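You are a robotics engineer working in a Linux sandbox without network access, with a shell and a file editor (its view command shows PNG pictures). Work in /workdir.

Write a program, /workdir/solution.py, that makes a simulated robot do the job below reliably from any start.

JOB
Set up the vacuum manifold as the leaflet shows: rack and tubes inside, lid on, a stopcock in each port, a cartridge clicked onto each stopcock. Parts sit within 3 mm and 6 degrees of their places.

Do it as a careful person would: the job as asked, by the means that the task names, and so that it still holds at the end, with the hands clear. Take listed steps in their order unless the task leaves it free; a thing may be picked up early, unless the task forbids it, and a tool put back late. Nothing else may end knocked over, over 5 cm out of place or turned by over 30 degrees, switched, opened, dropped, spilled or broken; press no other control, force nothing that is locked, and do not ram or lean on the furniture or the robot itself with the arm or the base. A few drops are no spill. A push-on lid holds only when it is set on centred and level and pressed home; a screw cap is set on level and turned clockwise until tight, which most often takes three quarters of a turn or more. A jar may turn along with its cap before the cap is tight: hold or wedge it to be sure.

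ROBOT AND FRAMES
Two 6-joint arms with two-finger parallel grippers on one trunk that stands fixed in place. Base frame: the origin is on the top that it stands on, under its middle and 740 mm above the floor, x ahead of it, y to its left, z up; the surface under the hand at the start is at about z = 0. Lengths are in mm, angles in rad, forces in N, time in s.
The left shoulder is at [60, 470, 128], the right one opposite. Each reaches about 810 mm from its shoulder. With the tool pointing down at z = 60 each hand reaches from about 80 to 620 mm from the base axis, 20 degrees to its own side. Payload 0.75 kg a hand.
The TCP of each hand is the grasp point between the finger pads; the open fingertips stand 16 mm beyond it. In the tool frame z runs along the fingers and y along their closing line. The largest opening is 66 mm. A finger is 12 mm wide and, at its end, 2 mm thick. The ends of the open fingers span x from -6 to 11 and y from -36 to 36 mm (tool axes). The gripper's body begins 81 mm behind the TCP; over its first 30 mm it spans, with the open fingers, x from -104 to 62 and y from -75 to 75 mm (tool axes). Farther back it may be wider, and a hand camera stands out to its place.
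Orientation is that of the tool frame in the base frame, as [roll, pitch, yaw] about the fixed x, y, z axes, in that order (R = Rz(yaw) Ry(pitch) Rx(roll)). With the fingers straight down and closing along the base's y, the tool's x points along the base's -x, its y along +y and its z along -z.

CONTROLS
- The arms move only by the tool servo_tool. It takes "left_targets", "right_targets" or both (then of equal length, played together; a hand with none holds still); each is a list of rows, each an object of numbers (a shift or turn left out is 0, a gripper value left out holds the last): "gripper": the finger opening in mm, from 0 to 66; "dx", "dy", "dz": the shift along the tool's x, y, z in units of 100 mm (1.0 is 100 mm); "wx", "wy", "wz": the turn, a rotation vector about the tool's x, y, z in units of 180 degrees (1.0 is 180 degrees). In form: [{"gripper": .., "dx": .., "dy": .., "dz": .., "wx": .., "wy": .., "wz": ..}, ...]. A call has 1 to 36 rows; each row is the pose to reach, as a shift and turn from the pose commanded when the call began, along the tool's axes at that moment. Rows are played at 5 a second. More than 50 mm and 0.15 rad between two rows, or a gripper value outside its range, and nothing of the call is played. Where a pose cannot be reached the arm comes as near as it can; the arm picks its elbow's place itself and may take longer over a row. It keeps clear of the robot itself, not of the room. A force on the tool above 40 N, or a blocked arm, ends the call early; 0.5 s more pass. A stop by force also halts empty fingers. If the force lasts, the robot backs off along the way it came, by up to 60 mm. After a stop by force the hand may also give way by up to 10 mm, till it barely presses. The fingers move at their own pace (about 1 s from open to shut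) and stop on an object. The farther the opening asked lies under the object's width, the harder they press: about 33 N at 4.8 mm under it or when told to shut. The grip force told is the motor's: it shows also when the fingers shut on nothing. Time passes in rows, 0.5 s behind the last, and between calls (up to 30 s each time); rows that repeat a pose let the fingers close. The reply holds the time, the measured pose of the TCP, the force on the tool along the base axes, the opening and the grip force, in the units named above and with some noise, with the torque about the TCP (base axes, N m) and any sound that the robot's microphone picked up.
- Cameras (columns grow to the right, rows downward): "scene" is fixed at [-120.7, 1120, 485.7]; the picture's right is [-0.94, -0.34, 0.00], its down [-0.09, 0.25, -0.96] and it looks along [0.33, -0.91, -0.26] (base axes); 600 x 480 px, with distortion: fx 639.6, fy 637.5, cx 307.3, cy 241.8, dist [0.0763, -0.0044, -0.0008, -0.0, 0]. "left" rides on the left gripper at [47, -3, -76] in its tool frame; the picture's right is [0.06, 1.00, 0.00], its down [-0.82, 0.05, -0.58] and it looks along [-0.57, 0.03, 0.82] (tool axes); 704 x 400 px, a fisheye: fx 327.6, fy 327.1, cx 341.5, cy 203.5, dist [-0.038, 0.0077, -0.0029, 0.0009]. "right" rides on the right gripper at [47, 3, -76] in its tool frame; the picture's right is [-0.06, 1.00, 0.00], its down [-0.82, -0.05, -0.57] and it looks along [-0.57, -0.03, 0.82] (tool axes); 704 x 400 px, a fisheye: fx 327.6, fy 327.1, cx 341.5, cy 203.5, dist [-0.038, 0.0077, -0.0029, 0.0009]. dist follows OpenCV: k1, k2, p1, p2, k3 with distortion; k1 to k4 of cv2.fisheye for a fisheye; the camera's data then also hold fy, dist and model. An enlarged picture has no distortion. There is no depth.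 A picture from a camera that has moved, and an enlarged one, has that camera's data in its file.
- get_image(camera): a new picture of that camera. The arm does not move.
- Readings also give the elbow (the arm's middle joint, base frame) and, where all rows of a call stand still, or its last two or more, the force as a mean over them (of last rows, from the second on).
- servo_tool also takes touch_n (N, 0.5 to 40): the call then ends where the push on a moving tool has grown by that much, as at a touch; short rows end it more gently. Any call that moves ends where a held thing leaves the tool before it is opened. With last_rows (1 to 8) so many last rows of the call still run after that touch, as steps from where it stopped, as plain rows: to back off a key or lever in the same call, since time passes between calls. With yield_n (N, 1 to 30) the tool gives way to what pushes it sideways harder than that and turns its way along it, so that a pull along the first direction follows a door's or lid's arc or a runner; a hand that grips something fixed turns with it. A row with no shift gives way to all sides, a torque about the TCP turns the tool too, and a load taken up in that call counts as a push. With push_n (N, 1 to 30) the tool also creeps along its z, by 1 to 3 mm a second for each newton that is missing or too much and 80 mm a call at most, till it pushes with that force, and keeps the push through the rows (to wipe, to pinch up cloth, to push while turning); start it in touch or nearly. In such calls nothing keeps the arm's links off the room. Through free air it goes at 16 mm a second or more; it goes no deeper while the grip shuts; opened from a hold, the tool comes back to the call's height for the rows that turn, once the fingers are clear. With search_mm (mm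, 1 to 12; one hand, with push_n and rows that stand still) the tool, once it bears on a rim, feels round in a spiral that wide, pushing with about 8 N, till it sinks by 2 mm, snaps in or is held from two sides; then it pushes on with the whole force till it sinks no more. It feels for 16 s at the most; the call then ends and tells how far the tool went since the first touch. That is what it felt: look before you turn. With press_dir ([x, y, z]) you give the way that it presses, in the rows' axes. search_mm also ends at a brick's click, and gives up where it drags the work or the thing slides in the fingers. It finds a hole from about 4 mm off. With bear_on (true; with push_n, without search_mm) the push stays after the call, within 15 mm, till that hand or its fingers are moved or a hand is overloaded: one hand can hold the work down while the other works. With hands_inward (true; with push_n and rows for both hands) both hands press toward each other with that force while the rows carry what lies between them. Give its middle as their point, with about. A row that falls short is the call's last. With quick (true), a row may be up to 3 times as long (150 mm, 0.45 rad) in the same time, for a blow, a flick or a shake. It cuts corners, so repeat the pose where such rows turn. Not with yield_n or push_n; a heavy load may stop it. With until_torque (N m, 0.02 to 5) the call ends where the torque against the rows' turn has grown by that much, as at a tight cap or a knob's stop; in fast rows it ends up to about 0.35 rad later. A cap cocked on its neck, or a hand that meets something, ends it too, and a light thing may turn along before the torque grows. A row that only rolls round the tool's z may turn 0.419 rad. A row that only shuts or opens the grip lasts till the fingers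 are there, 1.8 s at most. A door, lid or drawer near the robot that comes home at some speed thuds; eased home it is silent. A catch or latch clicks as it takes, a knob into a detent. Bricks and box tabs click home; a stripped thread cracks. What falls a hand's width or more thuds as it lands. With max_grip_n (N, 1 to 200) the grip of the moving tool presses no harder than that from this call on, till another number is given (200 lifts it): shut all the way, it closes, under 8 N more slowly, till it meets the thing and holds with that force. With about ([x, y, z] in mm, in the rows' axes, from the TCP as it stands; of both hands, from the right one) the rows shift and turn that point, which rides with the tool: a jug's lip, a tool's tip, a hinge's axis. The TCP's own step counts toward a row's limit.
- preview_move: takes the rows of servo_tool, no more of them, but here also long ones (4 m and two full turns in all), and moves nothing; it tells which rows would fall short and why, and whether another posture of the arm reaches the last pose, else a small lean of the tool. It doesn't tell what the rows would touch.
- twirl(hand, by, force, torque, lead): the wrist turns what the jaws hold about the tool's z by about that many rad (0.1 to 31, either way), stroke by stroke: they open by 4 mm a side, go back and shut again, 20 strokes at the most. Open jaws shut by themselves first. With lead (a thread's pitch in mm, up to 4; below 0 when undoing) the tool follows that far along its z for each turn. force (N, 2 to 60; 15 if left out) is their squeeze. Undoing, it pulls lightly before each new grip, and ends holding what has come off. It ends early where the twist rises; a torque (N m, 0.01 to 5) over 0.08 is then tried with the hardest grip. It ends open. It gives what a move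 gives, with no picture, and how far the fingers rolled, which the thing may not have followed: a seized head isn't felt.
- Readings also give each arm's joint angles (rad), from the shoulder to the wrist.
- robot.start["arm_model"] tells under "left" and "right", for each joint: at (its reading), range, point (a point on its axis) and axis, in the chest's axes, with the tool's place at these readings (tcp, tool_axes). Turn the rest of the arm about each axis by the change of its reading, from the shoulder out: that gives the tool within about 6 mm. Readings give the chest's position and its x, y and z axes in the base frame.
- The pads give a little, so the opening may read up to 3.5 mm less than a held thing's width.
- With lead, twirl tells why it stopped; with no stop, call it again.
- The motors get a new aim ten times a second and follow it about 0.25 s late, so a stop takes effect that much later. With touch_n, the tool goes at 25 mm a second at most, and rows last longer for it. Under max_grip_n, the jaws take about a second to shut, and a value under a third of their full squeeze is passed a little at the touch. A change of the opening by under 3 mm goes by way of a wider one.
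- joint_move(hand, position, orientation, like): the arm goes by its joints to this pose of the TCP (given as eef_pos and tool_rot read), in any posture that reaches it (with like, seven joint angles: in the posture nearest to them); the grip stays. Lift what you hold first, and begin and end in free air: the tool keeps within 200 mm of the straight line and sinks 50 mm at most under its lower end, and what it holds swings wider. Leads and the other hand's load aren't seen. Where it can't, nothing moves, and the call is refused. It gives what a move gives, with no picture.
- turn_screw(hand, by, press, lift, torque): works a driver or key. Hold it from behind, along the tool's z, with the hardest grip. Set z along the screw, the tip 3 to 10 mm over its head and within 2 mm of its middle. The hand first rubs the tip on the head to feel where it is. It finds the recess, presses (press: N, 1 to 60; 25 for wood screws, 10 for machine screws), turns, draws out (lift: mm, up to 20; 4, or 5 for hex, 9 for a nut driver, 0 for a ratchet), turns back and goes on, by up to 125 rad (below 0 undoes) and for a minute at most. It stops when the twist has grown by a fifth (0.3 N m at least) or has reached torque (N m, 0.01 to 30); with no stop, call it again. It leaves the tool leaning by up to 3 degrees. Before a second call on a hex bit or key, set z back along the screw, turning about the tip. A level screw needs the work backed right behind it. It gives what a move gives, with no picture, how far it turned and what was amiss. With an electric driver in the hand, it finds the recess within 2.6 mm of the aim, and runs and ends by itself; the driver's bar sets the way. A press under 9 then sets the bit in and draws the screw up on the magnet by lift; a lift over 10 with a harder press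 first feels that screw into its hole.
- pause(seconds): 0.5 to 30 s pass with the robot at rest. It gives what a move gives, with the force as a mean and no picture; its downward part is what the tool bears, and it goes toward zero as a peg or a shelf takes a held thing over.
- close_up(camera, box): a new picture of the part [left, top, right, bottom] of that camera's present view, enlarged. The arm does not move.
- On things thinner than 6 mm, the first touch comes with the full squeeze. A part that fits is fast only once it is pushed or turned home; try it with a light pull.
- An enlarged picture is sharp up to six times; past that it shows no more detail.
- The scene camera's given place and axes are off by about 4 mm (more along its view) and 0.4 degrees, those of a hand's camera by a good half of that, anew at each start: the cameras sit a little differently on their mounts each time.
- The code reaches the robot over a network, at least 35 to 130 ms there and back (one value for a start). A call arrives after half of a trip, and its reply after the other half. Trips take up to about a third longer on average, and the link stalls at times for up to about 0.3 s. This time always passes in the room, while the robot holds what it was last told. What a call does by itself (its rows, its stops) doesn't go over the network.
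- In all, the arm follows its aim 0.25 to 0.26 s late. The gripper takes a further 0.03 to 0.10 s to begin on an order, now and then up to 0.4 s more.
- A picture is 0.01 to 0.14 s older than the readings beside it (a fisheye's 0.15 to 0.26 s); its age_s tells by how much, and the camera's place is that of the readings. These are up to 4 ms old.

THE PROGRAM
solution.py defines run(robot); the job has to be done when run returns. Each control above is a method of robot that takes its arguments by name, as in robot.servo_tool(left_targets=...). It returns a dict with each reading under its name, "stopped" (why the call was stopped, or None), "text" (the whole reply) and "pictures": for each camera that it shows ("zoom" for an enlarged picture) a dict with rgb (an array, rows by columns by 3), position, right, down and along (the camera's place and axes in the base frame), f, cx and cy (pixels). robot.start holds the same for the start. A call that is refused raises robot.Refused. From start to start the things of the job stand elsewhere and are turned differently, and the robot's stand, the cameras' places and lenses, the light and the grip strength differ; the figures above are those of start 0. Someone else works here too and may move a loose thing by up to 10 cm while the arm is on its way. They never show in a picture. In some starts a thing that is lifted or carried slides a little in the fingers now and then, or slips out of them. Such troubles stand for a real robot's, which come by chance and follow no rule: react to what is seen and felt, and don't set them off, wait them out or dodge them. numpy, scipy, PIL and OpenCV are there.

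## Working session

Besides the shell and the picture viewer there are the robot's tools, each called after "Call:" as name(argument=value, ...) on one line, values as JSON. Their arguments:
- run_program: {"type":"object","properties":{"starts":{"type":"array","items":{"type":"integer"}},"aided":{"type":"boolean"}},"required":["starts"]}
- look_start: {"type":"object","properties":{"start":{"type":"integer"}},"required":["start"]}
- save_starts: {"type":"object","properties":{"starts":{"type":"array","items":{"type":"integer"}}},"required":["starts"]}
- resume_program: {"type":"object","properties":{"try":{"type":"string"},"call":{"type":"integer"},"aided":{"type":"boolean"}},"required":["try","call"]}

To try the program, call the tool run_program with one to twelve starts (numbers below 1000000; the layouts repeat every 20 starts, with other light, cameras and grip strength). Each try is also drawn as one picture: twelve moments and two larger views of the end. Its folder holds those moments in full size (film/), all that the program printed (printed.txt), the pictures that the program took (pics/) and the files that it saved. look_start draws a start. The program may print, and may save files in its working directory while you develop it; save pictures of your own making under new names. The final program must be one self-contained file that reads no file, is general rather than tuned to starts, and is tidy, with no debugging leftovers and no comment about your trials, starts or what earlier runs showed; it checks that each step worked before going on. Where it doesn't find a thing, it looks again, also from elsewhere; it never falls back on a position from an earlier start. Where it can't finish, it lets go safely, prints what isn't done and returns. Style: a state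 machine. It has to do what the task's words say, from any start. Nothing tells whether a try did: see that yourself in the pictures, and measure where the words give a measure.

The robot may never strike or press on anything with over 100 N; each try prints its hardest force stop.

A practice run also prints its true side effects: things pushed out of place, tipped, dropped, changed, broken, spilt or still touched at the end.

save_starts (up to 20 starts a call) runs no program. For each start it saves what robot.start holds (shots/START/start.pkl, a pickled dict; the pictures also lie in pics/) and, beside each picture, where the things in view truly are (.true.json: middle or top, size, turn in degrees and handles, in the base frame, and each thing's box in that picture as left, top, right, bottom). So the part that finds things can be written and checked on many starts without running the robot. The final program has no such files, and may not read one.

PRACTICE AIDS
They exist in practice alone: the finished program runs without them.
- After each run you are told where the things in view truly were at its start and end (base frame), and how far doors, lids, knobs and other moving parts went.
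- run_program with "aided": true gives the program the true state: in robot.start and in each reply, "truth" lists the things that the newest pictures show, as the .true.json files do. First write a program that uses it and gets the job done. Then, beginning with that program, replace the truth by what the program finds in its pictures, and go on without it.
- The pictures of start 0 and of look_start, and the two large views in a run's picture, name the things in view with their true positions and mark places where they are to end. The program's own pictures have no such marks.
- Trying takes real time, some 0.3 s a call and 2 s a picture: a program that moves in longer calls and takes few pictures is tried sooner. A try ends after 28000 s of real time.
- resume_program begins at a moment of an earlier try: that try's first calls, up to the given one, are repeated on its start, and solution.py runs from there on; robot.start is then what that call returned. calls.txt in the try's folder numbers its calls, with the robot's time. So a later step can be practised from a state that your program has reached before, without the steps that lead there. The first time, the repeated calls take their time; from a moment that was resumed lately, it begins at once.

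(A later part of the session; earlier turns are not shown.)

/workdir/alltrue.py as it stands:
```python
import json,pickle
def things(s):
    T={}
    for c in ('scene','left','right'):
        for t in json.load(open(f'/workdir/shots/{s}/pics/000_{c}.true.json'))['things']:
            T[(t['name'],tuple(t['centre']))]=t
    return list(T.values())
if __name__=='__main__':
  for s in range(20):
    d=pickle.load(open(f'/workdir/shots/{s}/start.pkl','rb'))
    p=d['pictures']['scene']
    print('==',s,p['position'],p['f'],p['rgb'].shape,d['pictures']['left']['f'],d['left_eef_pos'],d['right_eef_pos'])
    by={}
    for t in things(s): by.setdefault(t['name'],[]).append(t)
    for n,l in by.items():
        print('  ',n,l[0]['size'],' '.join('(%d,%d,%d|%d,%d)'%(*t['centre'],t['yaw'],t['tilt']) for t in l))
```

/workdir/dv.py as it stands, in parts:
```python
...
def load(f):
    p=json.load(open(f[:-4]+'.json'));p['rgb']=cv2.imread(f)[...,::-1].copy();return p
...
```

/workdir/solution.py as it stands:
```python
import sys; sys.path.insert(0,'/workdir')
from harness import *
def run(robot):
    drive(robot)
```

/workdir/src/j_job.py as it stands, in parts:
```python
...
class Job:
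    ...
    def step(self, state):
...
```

```bash
cd /workdir; cat src/h_*.py src/i_*.py
```

```text
# ---------------------------------------------------------------- going about and looking

class Hands:
    """Both arms, of which one works at a time."""

    def __init__(self, robot):
        self.world = World()
        self.arms = [Arm(self.world, robot, side) for side in SHOULDERS]
        self.examined = []
        self.cells = grid(np.arange(0, 730, 35), np.arange(-570, 500, 35), [15])
        self.unseen = np.exp(-((self.cells[:, 0] - 330) / 500) ** 2 - ((self.cells[:, 1] + 50) / 600) ** 2)

    def park(self, arm):
        q = joints(arm.side, pose((300, SHOULDERS[arm.side][1], 330)) @ pointing(0, 0))
        if norm(arm.q - q) > .1:
            self.go(arm, [q], False)

    def go(self, arm, goals, alone=True):
        """Takes the arm to the first of these joint angles that it finds a way to."""
        if alone:
            self.park(next(other for other in self.arms if other is not arm))
        for care, q in itertools.product((1, .6, .3), goals):
            path = route(arm, q, care) if np.isfinite(q).all() else None
            if path is not None:
                return arm.follow(path)
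        raise Trouble(f'no clear way for the {arm.side} arm')

    def sight(self, arm, q, points, near=560):
        """How well each point would show from these joint angles, from 0 to 1; it should be that near."""
        T = frames(arm.side, q)[6]
        C = T @ arm.lens.local
        seen = carry(inverse(C), points)
        shows = (np.abs(arm.fisheye(seen) - arm.extent / 2).max(1) < arm.extent[1] / 2 - 15) & (seen[:, 2] > 60)
        in_front = [(T, jaws(arm.gap), -4), (T @ arm.held.local, arm.held.solids, 0)] if arm.held else [(T, jaws(OPEN), -4)]
        for W, solids, shrink in in_front:
            shows &= first_hit(solids, place(inverse(W), C[:3, 3]), carry(inverse(W), points), shrink) > 1
        shows[shows] = ~self.world.hidden(C[:3, 3], points[shows], arm.held)
        return shows * np.clip(1.3 * unit(C[:3, 3] - points)[:, 2], 0, 1) * np.minimum(near / norm(seen), 1) ** 2

    def visit(self, targets, distance, worth):
        """Goes to the view of one of the targets that is worth most for the way to it."""
        options = []
        for arm in [arm for arm in self.arms if arm.held] or self.arms:
            q = viewpoints(arm, targets[RANDOM.integers(len(targets), size=500)], distance,
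                           RANDOM.uniform(-np.pi, np.pi, 500), RANDOM.uniform(-55, 35, 500) * DEG, 22 * DEG)
            options += [(worth(arm, q) / (8 + norm(q - arm.q)), arm, q) for q in q[:30] if norm(q - arm.q) > .3]
        if not options:
            raise Trouble('no view can be reached')
        options.sort(key=lambda option: -option[0])
        arm = options[0][1]
        self.go(arm, [q for _, other, q in options if other is arm][:3])
        if not arm.held and arm.gap < OPEN - 5:
            arm.grip(OPEN)
        return arm

    def view(self, points, distance):
        """A picture of the points from about that far."""
        arm = self.visit(points.mean(0)[None], distance, lambda arm, q: self.sight(arm, q, points, distance).sum())
        return arm.close_up(points, 45)

    def glance(self, arm, T, points):
        """Goes to a place near the tool pose T from which the points show past what the hand holds."""
        q = joints(arm.side, nudged(T, scatter(spread((50, 50, 20), 12), 200) + np.r_[35 * Z, 0 * Z]))
        q = q[within(q) & (norm(q - arm.q) > .3)]
        q = q[clearance(arm, q, arm.gap, load=arm.held)[:, 0] > 14][:40] if len(q) else q
        home = joints(arm.side, T)
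        self.go(arm, sorted(q, key=lambda q: -self.sight(arm, q, points, 220).sum() / (2 + norm(q - home)))[:3])

    def survey(self):
        """Looks from high up at what has been seen least."""
        targets = self.cells[RANDOM.choice(len(self.cells), 100, p=self.unseen / self.unseen.sum())]
        distance = 520 if self.world.clutter > 200 else RANDOM.uniform(330, 480)
        arm = self.visit(targets, distance, lambda arm, q: self.unseen @ self.sight(arm, q, self.cells))
        self.unseen *= 1 - .8 * self.sight(arm, arm.q, self.cells)
        self.scan(arm)

    def scan(self, arm):
        """Searches all that the camera has in view."""
        picture = arm.close_up([place(arm.lens.pose, Z)], 200)
        self.world.update(picture, (), 900, [kind for kind in BIG if not self.world.missing(kind)])
        for thing in self.world.things:
            if thing.kind in BIG and thing.misses > 1 and not (thing.seat or self.world.missing(thing.kind)):
                self.lose(thing)
        self.world.discover(picture)

    def lose(self, thing):
        """The next surveys are to look first round where it was."""
        self.unseen += self.unseen.sum() / 3 * np.exp(-(norm(self.cells[:, :2] - thing.middle[:2]) / 110) ** 2)
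        self.examined.clear()
        self.world.lose(thing)

    def examine(self, hint):
        """Goes near a hint and enlarges it, and the others that show well from there."""
        world = self.world
        self.examined.append(hint.at)
        points = np.array([hint.at] + [other.at for other in world.hints])
        arm = self.visit(points[:1], 280, lambda arm, q: (lambda s: s[0] * (3 + s.sum()))(self.sight(arm, q, points, 300)))
        for other in [hint] + world.hints:
            if any(other is left for left in world.hints) and self.sight(arm, arm.q, other.at[None], 300)[0] > .45:
                world.update(arm.close_up([other.at], 75), (), 380)


# ---------------------------------------------------------------- grasps and seats

Move = namedtuple('Move', 'cost arm part grip width opening seat goal')
ALL_ROUND = range(0, 360, 10)
GRIPS = {  # width, headings, cost; the gripped point's height and how far the fingertips reach past it; tilts
    'rack': [(13.6, (0, 180), 0, [(84, 9)], (0, 15, 28, 40)), (15.6, (90, 270), 1, [(84, 9)], (0, 15, 28, 40))],
    'lid': [(32, (0, 180), 0, [(30, 9), (32, 6)], (0, 15, 28, 40)), (16, (90, 270), 2, [(37, 4)], (0, 15))],
    'tube': [(16, ALL_ROUND, 0, [(80, 9), (80, 3)], (0, 15, 30, 45, 60))],
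    'stopcock': [(12.4, ALL_ROUND, 0, [(29, 11), (32, 5.5), (31, 3), (31, 1.5)], (0, 15, 30, 45, 60, 75))],
    'cartridge': [(15.6, ALL_ROUND, 0, [(48, 9), (48, 5.5), (48, 3), (36, 9)], (35, 45, 55, 65, 78))]}
BACK, HOVER = 70, 18  # how far from the grasp, and how far over the seat's mouth, the hand first looks


class Seat:
    """A place for a part on its owner; a final one is where the leaflet shows it."""

    def __init__(self, owner, local, depth, final):
        self.owner, self.local, self.depth, self.final = owner, local, depth, final

    @property
    def pose(self):
        return self.owner.pose @ self.local


def grips(kind, W, width, headings, spots, tilts):
    """Tool poses in the part's frame, by sort and heading, with their costs; W is the part's pose."""
    sorts = np.array([(height, reach, tilt * DEG) for height, reach in spots for tilt in np.union1d(tilts, np.negative(tilts))])
    height, reach, tilt = sorts.T[..., None]
    level = heading(W[2]) if W[2, 2] < .9 else 0  # on a lying part the fingers close level
    G = (pose(height[..., None] * Z) @ pointing(level + np.array(headings) * DEG, tilt)
         @ pose((reach[..., None] - 16) * Z - 3 * X))
    corners = np.concatenate([solid.corners for solid in SHAPES[kind]])
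    corners = carry(inverse(G), np.r_[corners[norm(corners[:, :2]) > width / 2 + .1], [-99 * Z]]).reshape(-1, 3)
    swept = fingers(width + (.6 if kind in BIG else -1.2), 64, (-27, 0, 23, 36), (-3, 0, 10, 12))
    touch = np.min([finger.distance(corners - 1.5 * Z) for finger in swept], 0).reshape(*G.shape[:2], -1).min(2) < 0
    return G, np.where(touch, np.inf, 8 / (reach + 1) + tilt ** 2)


def strain(arm, T, rise, gap, part, cost):
    """Adds to the cost how awkward each tool pose is; the arm has to reach it, above it and behind it."""
    q = joints(arm.side, T)
    ok = np.isfinite(cost) & within(q) & within(joints(arm.side, pose(rise * Z) @ T)) & within(joints(arm.side, T @ pose(-45 * Z)))
    out = np.full(cost.shape, np.inf)
    if ok.any():
        room = clearance(arm, q[ok], gap, (part,))[:, 0]
        margin = np.minimum(q[ok] - LOWEST, HIGHEST - q[ok])
        out[ok] = (cost[ok] + np.where(room > .6, 6 / np.clip(room, .6, 8), np.inf)
                   + 4 * np.maximum(.35 - margin, 0).sum(1))
    return out


def passable(arm, T, shift, gap, part):
    """Whether the tool can go straight from T by that shift."""
    q = joints(arm.side, pose(np.linspace(0, shift, 9)) @ T)
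    return within(q).all() and np.abs(np.diff(q, axis=0)).max() < .4 and clearance(arm, q, gap, (part,))[:, 0].min() > .3


def placings(arm, part, G, width, seat, cost):
    """The tool poses at the seat for these grips, with their costs; a slanting view shows both tip and seat."""
    T = seat.pose @ G
    sight = unit(place(T, 16 * Z) - place(T, arm.mount[:3, 3]))
    unseen = place(inverse(G), 0 * Z)[..., 0] > 30
    return T, strain(arm, T, seat.depth + HOVER, width + 6, part, cost + 6 * (norm(sight[..., :2]) - .5) ** 2 + 3 * unseen)


def insertable(arm, T, width, part, seat):
    return passable(arm, T, (seat.depth + HOVER) * Z, width, part) and passable(arm, T, -45 * T[:3, 2], width + 6, part)


def spins(part, seat):
    """Whether the part may sit there at any heading that its grips allow."""
    return not (seat.final and part.kind == 'stopcock')


def lift_of(part):
    return max(part.seat.depth + 12 if part.seat else 0, 45)


def plan(arm, part, W, seats, spare, whim):
    """The arm's best move of the part from pose W to each seat that it can take it to.

    The fingers open spare mm wider than the part; whim lets chance into the choice of the grip.
    """
    options = []
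    for width, headings, extra, spots, tilts in GRIPS[part.kind]:
        G, cost = grips(part.kind, W, width, headings, spots, tilts)
        slant = np.abs((W @ G)[..., 2, 1]) * (W[2, 2] < .9)
        cost = np.where(slant < .4, cost + extra + 8 * slant + whim * RANDOM.random(cost.shape), np.inf)
        options.append((width, G, strain(arm, W @ G, lift_of(part), width + spare, part, cost)))
    for seat in seats:
        moves = []
        for width, G, pick in options:
            free, usable = spins(part, seat), np.isfinite(pick)
            T, put = placings(arm, part, G, width, seat, np.where(usable | (free & usable.any(1)[:, None]), 0, np.inf))
            for _ in range(25):
                total = pick + (put.min(1, keepdims=True) if free else put)
                i, j = np.unravel_index(total.argmin(), total.shape)
                k, start = put[i].argmin() if free else j, W @ G[i, j]
                if not np.isfinite(total[i, j]):
                    break
                if not (passable(arm, start, -BACK * start[:3, 2], width + spare, part)
                        and passable(arm, start, lift_of(part) * Z, width, part)):
                    pick[i, j] = np.inf
                elif not insertable(arm, T[i, k], width, part, seat):
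                    put[i, k] = np.inf
                else:
                    goal = seat.local @ G[i, k] @ inverse(G[i, j])
                    moves.append(Move(total[i, j], arm, part, G[i, j], width, width + spare, seat, goal))
                    break
        if moves:
            yield min(moves, key=lambda move: move.cost)


def replan(move, seats):
    """The move as it can be finished with the part as it now sits in the fingers, or None."""
    arm, part = move.arm, move.part
    for seat in seats:
        turns = [0] if not spins(part, seat) else (0, 180) if part.kind in BIG else ALL_ROUND
        G = turned(Z, np.array(turns) * DEG) @ inverse(part.local)
        T, cost = placings(arm, part, G, move.width, seat, .3 * norm(joints(arm.side, seat.pose @ G) - arm.q))
        for k in np.argsort(cost)[:12]:
            if np.isfinite(cost[k]) and insertable(arm, T[k], move.width, part, seat):
                return move._replace(seat=seat, goal=seat.local @ G[k] @ part.local)
    return None


def home(part, seat):
    """The rightly seated pose on the seat's owner that is nearest to the part's; a clicked one rights its owner too."""
    spin = heading((inverse(seat.local) @ part.seen_from(seat.owner)[0])[:3, 0])
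    spin = np.pi * round(spin / np.pi) if part.kind in BIG else spin * spins(part, seat)
    righted = inverse(seat.owner.local) @ seat.owner.seat.local if part.clicked and seat.owner.seat else np.eye(4)
    return righted @ seat.local @ turned(Z, spin)


def misfit(part, seat):
    """How far the part is off its seat, as a share of the 3 mm and 6 degrees allowed."""
    middle = pose(part.box.corners.mean(0))
    step = between(home(part, seat) @ middle, part.seen_from(seat.owner)[0] @ middle)
    return max(norm(step[:3]) / 3, norm(step[3:]) / (6 * DEG))


class Planner:
    """Knows the seats, and chooses what goes where."""

    def __init__(self, world, arms):
        self.world, self.arms, self.places, self.shifted, self.whim = world, arms, {}, [], 0

    def seats(self, kind, table=SEATS):
        """All seats for that kind, or all its stations."""
        name, spots, depth = table.get(kind, (None, (), 0))
        owners = [owner for owner in self.world.all(name) if name not in SEATS or (owner.seat and owner.seat.final)]
        for owner in owners:
            turn = np.pi * (name == 'lid' and owner.local[0, 0] < 0) * Z  # the handles go to the tank's front
            self.places.setdefault((owner, kind), [Seat(owner, pose(at, turn), depth, table is SEATS) for at in spots])
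        return [seat for owner in owners for seat in self.places[owner, kind]]

    def free(self, kind, table=SEATS):
        return [seat for seat in self.seats(kind, table) if all(part.seat is not seat for part in self.world.things)]

    def take_stock(self):
        """Notes which parts stand in a station, and which have left their seats."""
        for part in self.world.things:
            if part.seat and (part.seat.owner not in self.world.things or misfit(part, part.seat) > 6):
                part.seat, part.clicked = None, False
            if not part.seat:
                part.seat = next((seat for seat in self.free(part.kind, STATIONS) if misfit(part, seat) < 3), None)

    def spots(self, part):
        """Open places on the table to put the part down, those between the arms first; a small one is laid."""
        rest = pose(.5 * Z) if part.kind in BIG else pose((-part.box.size / 2, 0, 9.5), 90 * DEG * Y)
        T = pose(RANDOM.uniform((80, -400, 0), (600, 400, 0), (600, 3)), np.outer(RANDOM.uniform(-np.pi, np.pi, 600), Z)) @ rest
        points = carry(T, lattice(part.box)).reshape(-1, 3)
        room = np.min([solid.distance(points) for solid in ROOM[1:]] + [
            thing.distance(points) for thing in self.world.things if thing is not part], 0).reshape(len(T), -1).min(1)
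        order = np.argsort(np.abs(T[:, 1, 3]) / 4 - np.minimum(room, 80) + RANDOM.uniform(0, 60, len(T)))
        return [Seat(self.world.table, T[i], 0, False) for i in order[room[order] > 22][:20]]

    def moves(self, part, seats, W=None):
        """The best move to each of the seats that can be reached, the cheapest first."""
        for spare in (10, 5):
            moves = [move for arm in self.arms for move in plan(arm, part, part.pose if W is None else W, seats, spare, self.whim)]
            if moves:
                break
        return sorted(moves, key=lambda move: move.cost)

    def relay(self, part, seat):
        """A move to a place from which the part can go on to the seat."""
        for places in self.free(part.kind, STATIONS), self.spots(part) * (part.kind != 'tube'):
            for move in self.moves(part, places)[:8]:
                if self.moves(part, [seat], move.seat.owner.pose @ move.goal):
                    return move
        for other in self.world.all('tube') * (part.kind == 'tube'):  # a seated tube moves on and leaves its hole
            if other.seat and other.seat.final and other not in self.shifted:
                for move in self.moves(other, [seat]):
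                    self.shifted.append(other)
                    return move
        return None

    def next_move(self, kind):
        """Pairs the loose parts with the free seats, and begins with the hardest pair."""
        seats = self.free(kind)
        loose = [part for part in self.world.all(kind) if not (part.seat and part.seat.final)]
        direct = {(part, move.seat): move for part in loose for move in self.moves(part, seats)[::-1]}
        costs = np.array([[direct[part, seat].cost if (part, seat) in direct else 99 for seat in seats] for part in loose])

        def hardness(pair):
            move = direct.get(pair)
            return move.cost + norm(move.seat.pose[:3, 3] - SHOULDERS[move.arm.side]) / 20 if move else 999

        for pair in sorted(((loose[i], seats[j]) for i, j in zip(*linear_sum_assignment(costs))), key=hardness, reverse=True):
            move = direct.get(pair) or self.relay(*pair)
            if move:
                return move
        for part in RANDOM.permutation(loose):
            for move in self.moves(part, self.free(kind, STATIONS) * (not part.seat)) or self.moves(part, self.spots(part)):
                return move
        return None
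```

```bash
cd /workdir; cat src/j_*.py; cat dry.py
```

```text
# ---------------------------------------------------------------- the job

WEIGHTS = {'rack': 1.2, 'lid': 2.}
PRESSES = {'lid': 18, 'stopcock': 14, 'cartridge': 16}
LIMITS = (.62, .75, .9, np.inf)  # the misfit that is let pass, by how often the part has been righted


class Job:
    """The state machine: each state is a method that returns the next one."""

    def __init__(self, robot):
        self.robot, self.hands = robot, Hands(robot)
        self.world, self.arms = self.hands.world, self.hands.arms
        self.planner, self.count = Planner(self.world, self.arms), Counter()
        self.move, self.origin, self.free_height, self.stopping = None, None, 0, False

    def step(self, state):
        try:
            return state()
        except (Trouble, self.robot.Refused, ValueError) as trouble:
            print(f'{state.__name__}: {trouble}')
            if self.tries(('trouble', self.progress()), 16):
                return self.recover
            return self.give_up if self.tries('last steps', 6) else self.report

    def tries(self, what, most):
        """Counts a try, and tells whether it is still allowed."""
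        self.count[what] += 1
        return self.count[what] <= most

    def seated(self, *kinds):
        return [part for part in self.world.things if part.kind in kinds and part.seat and part.seat.final]

    def progress(self):
        return len(self.seated(*SEATS))

    def amiss(self, part):
        """Whether a seated part should be righted."""
        unclicked = part.kind == 'cartridge' and not part.clicked
        return unclicked or misfit(part, part.seat) > LIMITS[min(self.count['right', part], 3)]

    def aim(self, height, aside=(0, 0)):
        """The tool's pose that holds the part that high over its seat."""
        return self.move.seat.owner.pose @ pose((*aside, height)) @ self.move.goal @ inverse(self.move.part.local)

    def astray(self):
        """The step from the part's goal to where it is, in the axes of the seat's owner."""
        return between(self.move.goal, self.move.part.seen_from(self.move.seat.owner)[0])

    def mouth(self):
        """Points round the opening of the seat."""
        seat, part = self.move.seat, self.move.part
        if part.kind in BIG and seat.final:
            return carry(seat.owner.pose, grid((-114, -57, 0, 57, 114), (-48, 48), (15, 122)))
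        return carry(seat.pose @ pose(seat.depth * Z), grid((-24, -8, 8, 24), (-16, 0, 16), (-10, 1)))

    def look(self, margin=30, seat=False):
        """Looks at the part, and at its seat too if told; returns the things seen."""
        arm, part = self.move.arm, self.move.part
        points, chief = (np.r_[part.corners, self.mouth()], (part, self.move.seat.owner)) if seat else (part.corners, (part,))
        return self.world.update(arm.close_up(points, margin), chief)

    def holding(self):
        return -5 < self.move.arm.gap - self.move.width < 3

    # ------------------------------------------------------------ finding the things

    def begin(self):
        for arm in self.arms:
            arm.wake()
            self.hands.park(arm)
        return self.survey

    def survey(self):
        self.hands.survey()
        if self.world.clutter > 110:
            if (any(map(self.world.missing, BIG)) or self.hands.unseen.sum() > 55) and self.tries('survey', 25):
                return self.survey
            self.world.clutter = 110
        return self.search

    def search(self):
        def visits(hint):
            return sum(norm(hint.at - at) < 40 for at in self.hands.examined)

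        hints = [hint for hint in self.world.hints if visits(hint) < 3 and self.world.missing(hint.kind)]
        if not hints:
            return self.choose
        self.hands.examine(min(hints, key=lambda hint: 1000 * visits(hint) + norm(hint.at - self.arms[1].pose[:3, 3])))
        return self.search

    def inspect(self):
        """Views what has been put together so far."""
        shut = self.seated('lid')
        parts = self.seated('lid', 'stopcock', 'cartridge') if shut else self.seated('rack', 'tube')
        points = np.concatenate([carry(part.pose, part.box.corners[1::2] + Z) for part in parts or self.world.all('tank')])
        self.world.update(self.hands.view(points, 270), parts + self.world.all('tank'), 400)
        return self.choose

    # ------------------------------------------------------------ choosing the next move

    def choose(self):
        world, planner, progress = self.world, self.planner, self.progress()
        self.move, planner.whim = None, 1.5 * self.count['trouble', progress]
        if self.stopping or not self.tries(('choose', progress), 70):
            return self.finish
        planner.take_stock()
        covered = self.seated('rack', 'tube') * len(self.seated('lid')) + [part.seat.owner for part in self.seated('cartridge')]
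        for kind in SEATS:
            for part in self.seated(kind):
                if part not in covered and self.amiss(part):
                    self.move = next(iter(planner.moves(part, [part.seat])), None)
                    if self.move:
                        return self.approach
                    self.count['right', part] += 1
            free, owner = planner.free(kind), SEATS[kind][0]
            if world.missing(owner) or (free and world.missing(kind)):
                if self.tries(('survey', progress), 3 if len(world.all(kind)) > len(self.seated(kind)) and kind not in BIG else 25):
                    return self.survey
                if kind in BIG or len(world.all(kind)) == len(self.seated(kind)):
                    return self.finish
            if free and kind in BIG and self.tries(('inspect', kind), 2):
                return self.inspect
            if free:
                self.move = planner.next_move(kind)
                if not self.move:
                    raise Trouble(f'no way to move a {kind}')
                return self.approach
        return self.inspect if self.tries(('inspect', None), 2) else self.finish

    # ------------------------------------------------------------ taking a part

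    def approach(self):
        arm, part = self.move.arm, self.move.part
        before = part.pose
        self.hands.go(arm, [joints(arm.side, before @ self.move.grip @ pose(-BACK * Z))])
        if clearance(arm, arm.q[None], OPEN)[0, 0] > 5:
            arm.grip(OPEN)
        if part not in self.look(40) and part not in self.look(90):
            return self.miss
        change = between(before, part.pose)
        if norm(change[:3]) > 9 or norm(change[3:]) > 9 * DEG or (part.seat is self.move.seat and not self.amiss(part)):
            return self.choose
        arm.grip(self.move.opening)
        return self.close_in

    def miss(self):
        """The part does not show where it should: it is looked for from elsewhere."""
        part = self.move.part
        if part not in self.world.update(self.hands.view(carry(part.pose, part.box.corners * 1.3), 240), [part], 400):
            self.hands.lose(part)
        raise Trouble(f'the {part.kind} did not show where it was')

    def close_in(self):
        arm, part = self.move.arm, self.move.part
        arm.glide(part.pose @ self.move.grip @ pose(-25 * Z), 6)
        if part not in self.look() and part not in self.look(70) and part.misses:
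            raise Trouble(f'the {part.kind} is not in front of the fingers')
        return self.grasp

    def grasp(self):
        arm, part, grip = self.move.arm, self.move.part, self.move.grip
        arm.glide(part.pose @ grip, 2.5)
        arm.grip(0)
        if not self.holding():
            part.blur(loosely(part.kind, part.local, 3, 200 / part.box.size))
            raise Trouble(f'the fingers missed the {part.kind}')
        self.origin = part.seat or Seat(self.world.table, part.pose, 0, False)
        self.free_height, self.count['jam'], arm.clicked = part.pose[2, 3] + lift_of(part), 0, False
        arm.held, arm.push = part, WEIGHTS.get(part.kind, 0) * Z
        part.attach(arm, loosely(part.kind, inverse(grip), 1.3, 130 / part.box.size))
        ends = (place(grip, 10 * Z)[2] + np.array([[-8], [8]])) * grip[2, :3]  # the fingers centre these points of its axis
        slope = np.c_[[Y, Y], np.cross(ends, Y)]
        part.observe(arm, inverse(grip), slope.T @ slope / .4 ** 2)
        if part.seat is not self.move.seat:
            return self.lift
        self.count['right', part] += 1
        self.look(15, True)
        return self.right

    def lift(self):
        arm, part = self.move.arm, self.move.part
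        arm.push = WEIGHTS.get(part.kind, 0) * Z
        arm.glide(pose(max(self.free_height - part.pose[2, 3], 0) * Z) @ arm.pose, 3)
        part.seat = None
        if not self.holding():
            raise Trouble(f'the {part.kind} slipped out')
        if part not in self.look(15):
            part.blur(loosely(part.kind, part.local, 2, 400 / part.box.size))
            self.look(50)
        return self.carry

    # ------------------------------------------------------------ seating it

    def carry(self):
        arm, part, planner = self.move.arm, self.move.part, self.planner
        wanted = [self.move.seat] + planner.free(part.kind) if self.count['jam'] < 9 and not self.stopping else []
        self.move = replan(self.move, wanted + planner.free(part.kind, STATIONS) + [self.origin] + planner.spots(part)) or self.move
        seat, seen = self.move.seat, []
        for glances in (2 * (part.kind in BIG) or self.count['jam'] > 0, 1):
            for _ in range(glances * (seat.depth > 0)):
                self.hands.glance(arm, self.aim(seat.depth + HOVER), self.mouth())
                seen += self.world.update(arm.close_up(self.mouth(), 30), [seat.owner])
            if part.kind in BIG and seat.final and seat.owner not in seen and seat.owner.misses:
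                return self.find_owner
            self.hands.go(arm, [joints(arm.side, self.aim(seat.depth + HOVER))])
            seen += self.look(15, True)
            if seat.owner in seen or not seat.depth:
                break
        return self.align if seat.depth else self.lay

    def find_owner(self):
        owner = self.move.seat.owner
        self.hands.lose(owner)
        while self.world.missing(owner.kind) and self.tries('find owner', 12):
            self.hands.survey()
        if self.world.missing(owner.kind):
            return self.give_up
        return self.carry

    def lay(self):
        self.move.arm.glide(self.aim(0), 2.5, 0)
        return self.release

    def align(self):
        arm, seat = self.move.arm, self.move.seat
        arm.push = WEIGHTS.get(self.move.part.kind, 0) * Z
        self.free_height, arm.clicked = seat.pose[2, 3] + seat.depth + 12, False
        arm.glide(self.aim(seat.depth + 9), 2.5)
        self.look(8, True)
        return self.insert

    def insert(self):
        """Goes in by up to 10 mm, and on only if the part has passed the rim; later tries feel round a little."""
        arm, seat = self.move.arm, self.move.seat
        aside = RANDOM.normal(0, .8 * (self.count['jam'] > 1), 2)
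        arm.glide(self.aim(seat.depth + 4, aside), 1.5)
        arm.glide(self.aim(max(seat.depth - 10, 0), aside), 1.3, 0)
        if seat.depth > 20:
            if self.astray()[2] > seat.depth - 4:
                arm.press(5)
                arm.ease()
            if self.astray()[2] > seat.depth - 3:
                return self.jammed
            arm.glide(self.aim(0), 3, 0)
        return self.press

    def right(self):
        """Shifts and turns a part that is in its seat."""
        part, seat = self.move.part, self.move.seat
        self.move = self.move._replace(goal=home(part, seat))
        self.move.arm.glide(self.aim(0), 1, 0)
        if part.clicked:
            seat.owner.blur(spread(.3, (1.5, 1.5, 4)))
        return self.press

    def press(self):
        arm, part, seat = self.move.arm, self.move.part, self.move.seat
        snaps, arm.push = seat.final and part.kind == 'cartridge', 0 * Z
        arm.press(PRESSES.get(part.kind, 4) if seat.final and not part.clicked else 4)
        if snaps and not (arm.clicked or part.clicked):
            arm.press(5)
        arm.ease()
        part.clicked |= snaps and arm.clicked
        self.look(8, True)
        if not part.clicked and self.astray()[2] > (2 if snaps else 3):
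            return self.jammed
        part.clicked = snaps and (part.clicked or not self.tries(('silent', part), 1))
        if seat.final and not snaps and misfit(part, seat) > .5 and self.tries(('in hand', part), 2):
            return self.right
        return self.release

    def jammed(self):
        """The part bears on something: most times a new look from close by will do."""
        self.count['jam'] += 1
        print(f'the {self.move.part.kind} did not go in')
        if not self.count['jam'] % 3:
            raise Trouble('taking it out for a new approach')
        if self.astray()[2] < self.move.seat.depth - 10:
            self.move.arm.glide(pose((self.free_height - self.move.part.pose[2, 3]) * Z) @ self.move.arm.pose, 3)
        return self.align

    def release(self):
        arm, part, seat = self.move.arm, self.move.part, self.move.seat
        arm.push = 0 * Z
        arm.grip(self.move.width + 6)
        arm.held, part.seat = None, seat if seat.depth else None
        part.attach(seat.owner, loosely(part.kind, self.move.goal, 1, 60 / part.box.size) * (1 if seat.depth else 9))
        if part.clicked:
            part.reset(seat.owner, seat.local @ turned(Z, heading(part.local[:3, 0])), spread(.2, (.4, .4, 0)))
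        arm.glide(arm.pose @ pose(-45 * Z), 4)
        return self.check

    def check(self):
        part, seat = self.move.part, self.move.seat
        if part not in self.look(15, True) and part not in self.look(60, True) and (part.misses or not seat.depth):
            return self.miss
        return self.choose

    # ------------------------------------------------------------ trouble, and the end

    def recover(self):
        arm = self.move.arm if self.move else None
        if arm and arm.held:
            arm.grip(0)
            if self.holding():
                self.count['jam'] += self.count['trouble', self.progress()] > 4
                return self.release if arm.held.clicked else self.lift
            return self.dropped
        move, self.move = self.move, None
        if move and (arm.gap < move.width or move.part.distance(arm.pose[None, :3, 3]) < 30):
            arm.grip(move.opening)
            arm.glide(arm.pose @ pose(-45 * Z), 4)
        return self.search if self.world.clutter == 110 else self.survey

    def dropped(self):
        """The part has left the fingers: if it was over its seat or its old place, it is looked for there first."""
        arm, part = self.move.arm, self.move.part
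        arm.held, arm.push = None, 0 * Z
        under = [seat for seat in (self.move.seat, self.origin) if norm((part.pose - seat.pose)[:2, 3]) < 8]
        if not under:
            self.hands.lose(part)
            return self.recover
        seat = under[0]
        part.reset(seat.owner, home(part, seat), loosely(part.kind, seat.local, 3, 300 / part.box.size))
        part.seat = seat if seat.depth else None
        arm.grip(self.move.opening)
        arm.glide(arm.pose @ pose(-45 * Z), 4)
        return self.miss

    def give_up(self):
        """What is held is put back; then nothing more is begun."""
        self.stopping = True
        if self.move and self.move.arm.held and self.count['last steps'] < 4:
            return self.recover
        if self.move and self.move.arm.held:
            return self.set_down
        return self.finish

    def set_down(self):
        """Lowers the part straight onto what is under it."""
        arm = self.move.arm
        for _ in range(30):
            before = arm.pose[2, 3]
            arm.glide(pose(-15 * Z) @ arm.pose, 2, 0)
            if arm.pose[2, 3] > before - 6:
                break
        self.move = self.move._replace(seat=Seat(self.world.table, self.move.part.pose, 0, False))
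        return self.release

    def finish(self):
        for arm in self.arms:
            self.hands.park(arm)
        return self.report

    def report(self):
        for kind in SEATS:
            done = [part for part in self.seated(kind) if misfit(part, part.seat) < 1 and (part.clicked or kind != 'cartridge')]
            if len(done) < COUNTS[kind]:
                print(f'not done: {COUNTS[kind] - len(done)} of {COUNTS[kind]} {kind}(s) not seen in place')
"ideal motion, true poses: tests planner, routes and the state logic"
from dv import *
import dv,traceback
from alltrue import things
NMS={'vacuum tank':'tank','collection rack':'rack','manifold lid':'lid','collection tube':'tube','stopcock':'stopcock','extraction cartridge':'cartridge'}
class R(Fake):
    class Refused(Exception): pass
def follow(s,path,*a,**k): s.reading=np.array(path[-1]);Dry.moves+=1
def grip(s,g): s.gap=g if g else Dry.job.move.width-1.5
def press(s,f): s.clicked=True
Arm.follow,Arm.grip,Arm.press,Arm.ease,Arm.wake=follow,grip,press,lambda s:0,lambda s:0
Arm.close_up=lambda s,*a:None
World.update=lambda s,p,chief=(),*a:list(chief)
class Dry: moves=0
def scatter_parts(w,kind,n,rng,lying=.8):
    for _ in range(n):
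        while 1:
            lie=rng.random()<lying;xy=rng.uniform((40,-470),(590,200));yaw=rng.uniform(-np.pi,np.pi)
            if kind=='cartridge': T=turned(Y,88.3*DEG)@pose(-37*Z);z=8.9
            elif lie: T=turned(Y,90*DEG)@turned(Z,rng.choice([0,np.pi,0,np.pi,-np.pi/2])+rng.normal(0,.2))@pose(-18.5*Z);z=6.4
            else: T=np.eye(4);z=0
            T=pose((*xy,z),yaw*Z)@T;c=carry(T,bounds(kind).corners);c=np.r_[c,[c.mean(0)]]
            if min(t.distance(c).min() if t.kind!='leaflet' else t.distance(c).min()-10 for t in w.things)>12 and min(s.distance(c).min() for s in ROOM[1:])>15 and norm(xy)<680: break
        w.add(kind,None,T,spread(.1,.1))
def layout(s):
    "kind,pose list: found in a run if there is one, else from the truth"
    f=f'/workdir/worlds/{s%20}.pkl'
    if os.path.exists(f): return pickle.load(open(f,'rb'))
    out=[]
    for t in things(s%20):
        k=NMS[t['name']];Rm=turned(Z,t['yaw']*DEG)@turned(Y,t['tilt']*DEG);out.append((k,pose(t['centre'])@Rm@pose(-bounds(k).corners.mean(0)*(k=='tank',k in('tank','stopcock'),1))))
    L=[T for k,T in out if k=='lid'][0];out.append(('parts tray',pose((L[0,3]+105,L[1,3],0))))
    tb=np.array([T for k,T in out if k=='tube']);out.append(('tube tray',pose((*tb[:,:2,3].mean(0),0),(heading(tb[0,:3,0])+np.pi/2)*Z)@pose((-61,0,0))))
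    tank=[T for k,T in out if k=='tank'][0]
    if tank[0,3]<400: out.append(('leaflet',pose((510,-10,0),-np.pi/2*Z)))
    return out
def build(s):
    job=Dry.job=Job(R(s));w=job.world;rng=np.random.default_rng(s)
    for k,T in layout(s):
        if s<20 or k not in('stopcock','cartridge'): w.add(k,None,T,spread(.1,.1))
    scatter_parts(w,'stopcock',6-len(w.all('stopcock')),rng,.5);scatter_parts(w,'cartridge',6-len(w.all('cartridge')),rng)
    w.clutter=110
    for a in job.arms: a.reading=joints(a.side,pose((300,SHOULDERS[a.side][1],330))@pointing(0,0))
    return job
def dry(s,verbose=False):
    job=build(s);state=job.choose;o=[];t0=time.process_time();dv.print=lambda m:o.append('!'+m.split(':')[0]+'('+m.split(': ')[-1][:22]+')')
    n=0
    while state:
        name=state.__name__
        def wrapped(state=state):
            try: return state()
            except Trouble: raise
            except Exception: print(traceback.format_exc());raise SystemExit
        wrapped.__name__=name
        state=job.step(wrapped);m=job.move
        if name=='choose' and m:
            o.append(f"{m.part.kind[0].upper() if m.part.pose[2,2]>.9 else m.part.kind[0]}{m.arm.side[0]}{m.cost:.0f}"+('' if m.seat.final else '>st' if m.seat.depth else '>tb')+('>sh' if m.part.seat and m.part.seat.final else ''))
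        if sum(x[0]=='!' for x in o)>3: break
    ok=job.progress()==20
    print(s,'OK' if ok else 'FAIL',round(time.process_time()-t0),' '.join(o if verbose else [x for x in o if '>' in x or x[0]=='!']),*([] if ok else [(t.kind[0],*t.middle.round().astype(int).tolist()) for t in job.world.things if t.kind in SEATS and not(t.seat and t.seat.final)]),flush=True)
    return job
if __name__=='__main__':
    for s in sys.argv[1:]:
        if s!='v': dry(int(s),'v' in sys.argv)
```

```bash
cd /workdir; cat > src/k_run.py <<'E'


def run(robot):
    job = Job(robot)
    state = job.begin
    while state:
        state = job.step(state)
E
cp solution.py dev_solution.py
cat > build.py <<'E'
import glob,sys
open(sys.argv[1] if len(sys.argv)>1 else 'final.py','w').write(''.join(open(f).read() for f in sorted(glob.glob('/workdir/src/[a-y]_*.py'))))
E
python build.py; python -c "import final"; wc final.py; cp -r src src_bak3; cat see.py idtest.py idset.py idsee.py replay.py; ls runs | tail -20; du -sh runs; df -h /workdir | tail -1
```

```text
 1867 12064 96039 final.py
from harness import *
def see(run,ii,cols=3,k=.85,raw=False):
    fs=[]
    for i in ii:
        job,a,p,pic=shot(run,i);w=job.world
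        if not raw: w.update(pic)
        f=f'/tmp/o{len(fs):02d}.png';cv2.imwrite(f,draw(p['rgb'],pic,w,k));fs.append(f)
    mont(fs,cols,'v/a.png',1,[str(i) for i in ii])
if __name__=='__main__':
    ii=[int(x) for x in sys.argv[2].split(',')];see(sys.argv[1],ii,min(len(ii),3 if len(ii)<7 else 4),.85 if len(ii)<7 else .64,len(sys.argv)>3)
from harness import *
import dv
def work(files,out,tag):
  res={};t0=time.process_time()
  for f in files:
    for run,i,_,loc,rays in pickle.load(open(f,'rb')):
        job,a,p,pic=shot(run,i);w=job.world
        for n,l in zip(w.nodes,loc): n.local=l
        w.things=[t for t in w.things if t.kind not in MARKS]
        w.enter=lambda pic,kind,fit:fit
        for k,(kind,ray) in enumerate(rays):
            fit=w.identify(pic,kind,ray);res[run,i,k,kind]=(fit.merit,fit.matched,fit.M,a.lens.pose@fit.M) if fit else None
  pickle.dump(res,open(out,'wb'));print(tag,'cpu per call',round((time.process_time()-t0)/len(res),2))
if __name__=='__main__':
    tag=sys.argv[1]
    if len(sys.argv)>2: work([f'ids{sys.argv[2]}.pkl'],f'/tmp/id_{tag}_{sys.argv[2]}.pkl',tag);raise SystemExit
    al={}
    for f in glob.glob('/tmp/id_*.pkl'): al.setdefault(f.split('_')[1],{}).update(pickle.load(open(f,'rb')))
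    best={k:max((r[k] for r in al.values() if r.get(k)),key=lambda v:v[0],default=None) for k in al[tag]}
    for t,r in sorted(al.items()):
      o=t
      for kind in MARKS:
        ks=[k for k in best if k[3]==kind and k in r];same=lambda k:norm(place(r[k][3],bounds(kind).corners.mean(0))-place(best[k][3],bounds(kind).corners.mean(0)))<7 and r[k][3][:3,2]@best[k][3][:3,2]>.95
        o+=f' | {kind} {len(ks)} findable {sum(bool(best[k]) for k in ks)} right {sum(bool(r[k]) and same(k) for k in ks)} wrong {sum(bool(r[k]) and not same(k) for k in ks)}'
      print(o)
    pickle.dump((al,best),open('/tmp/idall.pk','wb'))
"collects the calls of identify with no small part known"
from harness import *
cases=[]
for run in sys.argv[2:]:
    run=run if '_' in run else '032_start'+run
    import re
    end=int([l.split() for l in open(f'runs/{run}/log.txt') if ' inspect' in l][0][1][1:])
    for i in range(8,end):
        job,a,p,pic=shot(run,i);w=job.world
        if pic.f<600: continue
        w.spot=lambda p:[];w.update(pic,(),380);del w.spot
        w.things=[t for t in w.things if t.kind not in MARKS];w.hints=[];rays=[]
        w.identify=lambda pic,kind,ray:rays.append((kind,ray));w.spot(pic);del w.identify
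        if rays: cases.append((run,i,a.reading,[n.local for n in w.nodes],rays))
pickle.dump(cases,open(sys.argv[1],'wb'));print(len(cases),sum(len(c[-1]) for c in cases))
from harness import *
al,best=pickle.load(open('/tmp/idall.pk','rb'));r=al[sys.argv[1]];fs=[];lab=[];mode=sys.argv[2]
for f in glob.glob('ids?.pkl'):
  for run,i,_,loc,rays in pickle.load(open(f,'rb')):
    p=None
    for k,(kind,ray) in enumerate(rays):
        key=run,i,k,kind;b=best[key];x=r[key]
        if mode=='none' and b or mode=='bad' and (not b or (x and x[0]>.9*b[0])): continue
        if p is None:
            job,a,p,pic=shot(run,i)
            for n,l in zip(job.world.nodes,loc): n.local=l
        C=a.lens.pose;u=pic.pixels(C[:3,:3].T@ray);R=(45 if kind=='stopcock' else 80)*pic.f/norm(meet(C[:3,3],ray,15)-C[:3,3])
        if mode=='none' and any(best[run,i,j,kind] for j,(kk,rr) in enumerate(rays) if kk==kind and norm(rr-ray)<.08): continue
        im=overlay(p['rgb'],pic,[(SHAPES[kind],v[2],c) for v,c in((b,(0,255,0)),(x,(255,0,255))) if v],1,False,.8)
        im=cv2.copyMakeBorder(im,600,600,600,600,cv2.BORDER_CONSTANT);t=cv2.getRectSubPix(im,(int(1.5*R),int(1.5*R)),tuple(map(float,u+600)))
        fs.append(f'/tmp/o{len(fs):02d}.png');cv2.imwrite(fs[-1],cv2.resize(t,(230,230),interpolation=cv2.INTER_AREA));lab.append(f'{run[-3:]}:{i}'+(f' {b[0]:.2f}' if b else '')+(f' {x[0]:.2f}' if x else ''))
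mont(fs,8,'v/a.png',1,lab)
"replays the survey and search pictures of a run through the present vision code"
from harness import *
import re
class R: notes=[];n=0;root=None;save=lambda *a:0
def replay(run,verbose=False,each=None):
    lines=[l.split() for l in open(f'runs/{run}/log.txt') if re.match(r'c\d+ p\d+',l)];states={}
    for a,b in zip(lines,lines[1:]):
        if a[3]=='approach': break
        for i in range(int(a[1][1:]),int(b[1][1:])): states[i]=a[3]
    N=len(glob.glob(f'runs/{run}/st/p*.pkl'));fs=sorted(glob.glob(f'/workdir/runs/{run}/pics/*zoom.png'))
    job=Job(Fake(int(run.split('start')[1])));w=job.world;Recorder.me=R;when={};tally=Counter()
    for i,name in states.items():
        old=restore(f'/workdir/runs/{run}/st/p{i:03d}.pkl')[1];a=job.arms[old.side=='right']
        a.optics=old.optics
        a.blur(np.diag(1.5*np.abs(old.reading-a.reading)*1e-6));a.gap=old.gap;R.notes.clear();p=load(fs[i-N]);pic=a.develop(p)
        if each: each(i,name,w,pic,p)
        if name=='survey': a.close_up=lambda *_:pic;job.hands.scan(a)
        else: w.update(pic,w.all('tank')*(name=='inspect'),380)
        for k in BIG:
            if w.the(k): when.setdefault(k,i)
        tally.update(n[:2]+('+' if '+' in n else '-') for n in R.notes)
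        if verbose: print(i,name,' '.join(R.notes))
    print(run,list(when.values()),[len(w.all(k)) for k in MARKS],' '.join(f"{k}{tally[k+'+']}/{tally[k+'-']}" for k in('le','tT','pT','ta','li','ra','st','ca')),flush=True)
    return job
if __name__=='__main__':
    for r in sys.argv[1:]:
        if r!='v': replay(r if '_' in r else '032_start'+r,'v' in sys.argv)
021_start82
021_start87
022_start80
023_start80
024_start80
025_start80
026_start80
027_start80
028_start80
029_start80
030_start80
031_start80
032_start100
032_start101
032_start102
032_start103
032_start104
032_start105
032_start107
032_start108
2.5G	runs
/dev/vda        252G  4.1G   78G   6% /
```

```bash
cd /workdir; python - <<'E'
import pickle
s=pickle.load(open('shots/0/start.pkl','rb'))
for side in('left','right'):
    m=s['arm_model'][side]
    print(side,[(j['range']) for j in m['joints']] if 'joints' in m else m)
E
for s in 100 101 102 103 104 105 107 108; do echo == $s; grep -c . runs/032_start$s/log.txt; grep '!!' runs/032_start$s/log.txt | sort | uniq -c | sort -rn | head -8; done
```

```text
left {'at': [0.95714, 0.65258, 0.0, 0.49655, 0.00035, 2.01586, 0.94981], 'range': [[-3.05433, 3.05433], [-1.81514, 1.22173], [0.0, 0.0], [0.03491, 3.10669], [-3.05433, 3.05433], [-1.8326, 2.19911], [-3.05433, 3.05433]], 'point': [[60.0, 470.0, -48.0], [60.0, 470.0, 0.0], [60.0, 470.0, 0.0], [192.1, 282.4, 202.2], [297.2, 133.2, 284.1], [349.7, 58.6, 325.0], [348.3, 60.6, 220.3]], 'axis': [[0.0, 0.0, -1.0], [0.8176, 0.5758, 0.0], [0.0, 0.0, 0.0], [0.8176, 0.5758, 0.0], [-0.5254, 0.746, -0.4093], [0.8177, 0.5757, -0.0003], [0.0138, -0.019, 0.9997]], 'slides': [False, False, False, False, False, False, False], 'tcp': [347.1, 62.4, 125.3], 'tool_axes': [[-0.9999, 0.0067, 0.0131], [0.007, 0.9998, 0.0189], [-0.013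, 0.019, -0.9997]]}
right {'at': [0.66567, -0.04084, 0.0, 1.52821, 0.00087, 1.67464, 0.66323], 'range': [[-3.05433, 3.05433], [-1.81514, 1.22173], [0.0, 0.0], [0.03491, 3.10669], [-3.05433, 3.05433], [-1.8326, 2.19911], [-3.05433, 3.05433]], 'point': [[60.0, -470.0, -48.0], [60.0, -470.0, 0.0], [60.0, -470.0, 0.0], [97.1, -440.8, 302.2], [253.9, -317.7, 318.9], [332.3, -256.2, 327.2], [330.5, -257.4, 222.5]], 'axis': [[0.0, 0.0, 1.0], [-0.6176, 0.7865, 0.0], [0.0, 0.0, 0.0], [-0.6176, 0.7865, 0.0], [0.7837, 0.6155, 0.0834], [-0.6177, 0.7864, 0.0009], [-0.0166, -0.0119, -0.9998]], 'slides': [False, False, False, False, False, False, False], 'tcp': [329.0, -258.6, 127.5], 'tool_axes': [[-0.9999, -0.0017, 0.0158], [-0.0019, 0.9999, -0.0119], [-0.0158, -0.0119, -0.9998]]}
== 100
165
== 101
351
      1 !! the stopcock did not go in
      1 !! release: the right arm cannot go straight there
      1 !! recover: the right arm cannot go straight there
      1 !! not done: 6 of 6 cartridge(s) not seen in place
      1 !! not done: 1 of 6 stopcock(s) not seen in place
== 102
469
     18 !! lift: cannot convert float NaN to integer
      3 !! set_down: cannot convert float NaN to integer
      2 !! carry: no clear way for the left arm
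      1 !! not done: 6 of 6 stopcock(s) not seen in place
      1 !! not done: 6 of 6 cartridge(s) not seen in place
      1 !! not done: 1 of 6 tube(s) not seen in place
      1 !! not done: 1 of 1 lid(s) not seen in place
== 103
358
     17 !! choose: no way to move a stopcock
      6 !! the lid did not go in
      2 !! jammed: taking it out for a new approach
      1 !! the stopcock did not go in
      1 !! not done: 6 of 6 cartridge(s) not seen in place
      1 !! not done: 1 of 6 stopcock(s) not seen in place
== 104
350
     17 !! choose: no way to move a stopcock
      6 !! the lid did not go in
      2 !! jammed: taking it out for a new approach
      1 !! release: the right arm cannot go straight there
      1 !! recover: the right arm cannot go straight there
      1 !! not done: 6 of 6 cartridge(s) not seen in place
      1 !! not done: 1 of 6 stopcock(s) not seen in place
      1 !! not done: 1 of 1 rack(s) not seen in place
== 105
177
      1 !! not done: 6 of 6 stopcock(s) not seen in place
      1 !! not done: 6 of 6 cartridge(s) not seen in place
      1 !! not done: 1 of 1 lid(s) not seen in place
== 107
266
     17 !! choose: no way to move a stopcock
      1 !! not done: 6 of 6 cartridge(s) not seen in place
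      1 !! not done: 1 of 6 stopcock(s) not seen in place
== 108
385
      1 !! the stopcock did not go in
      1 !! not done: 6 of 6 cartridge(s) not seen in place
      1 !! not done: 1 of 6 stopcock(s) not seen in place
```

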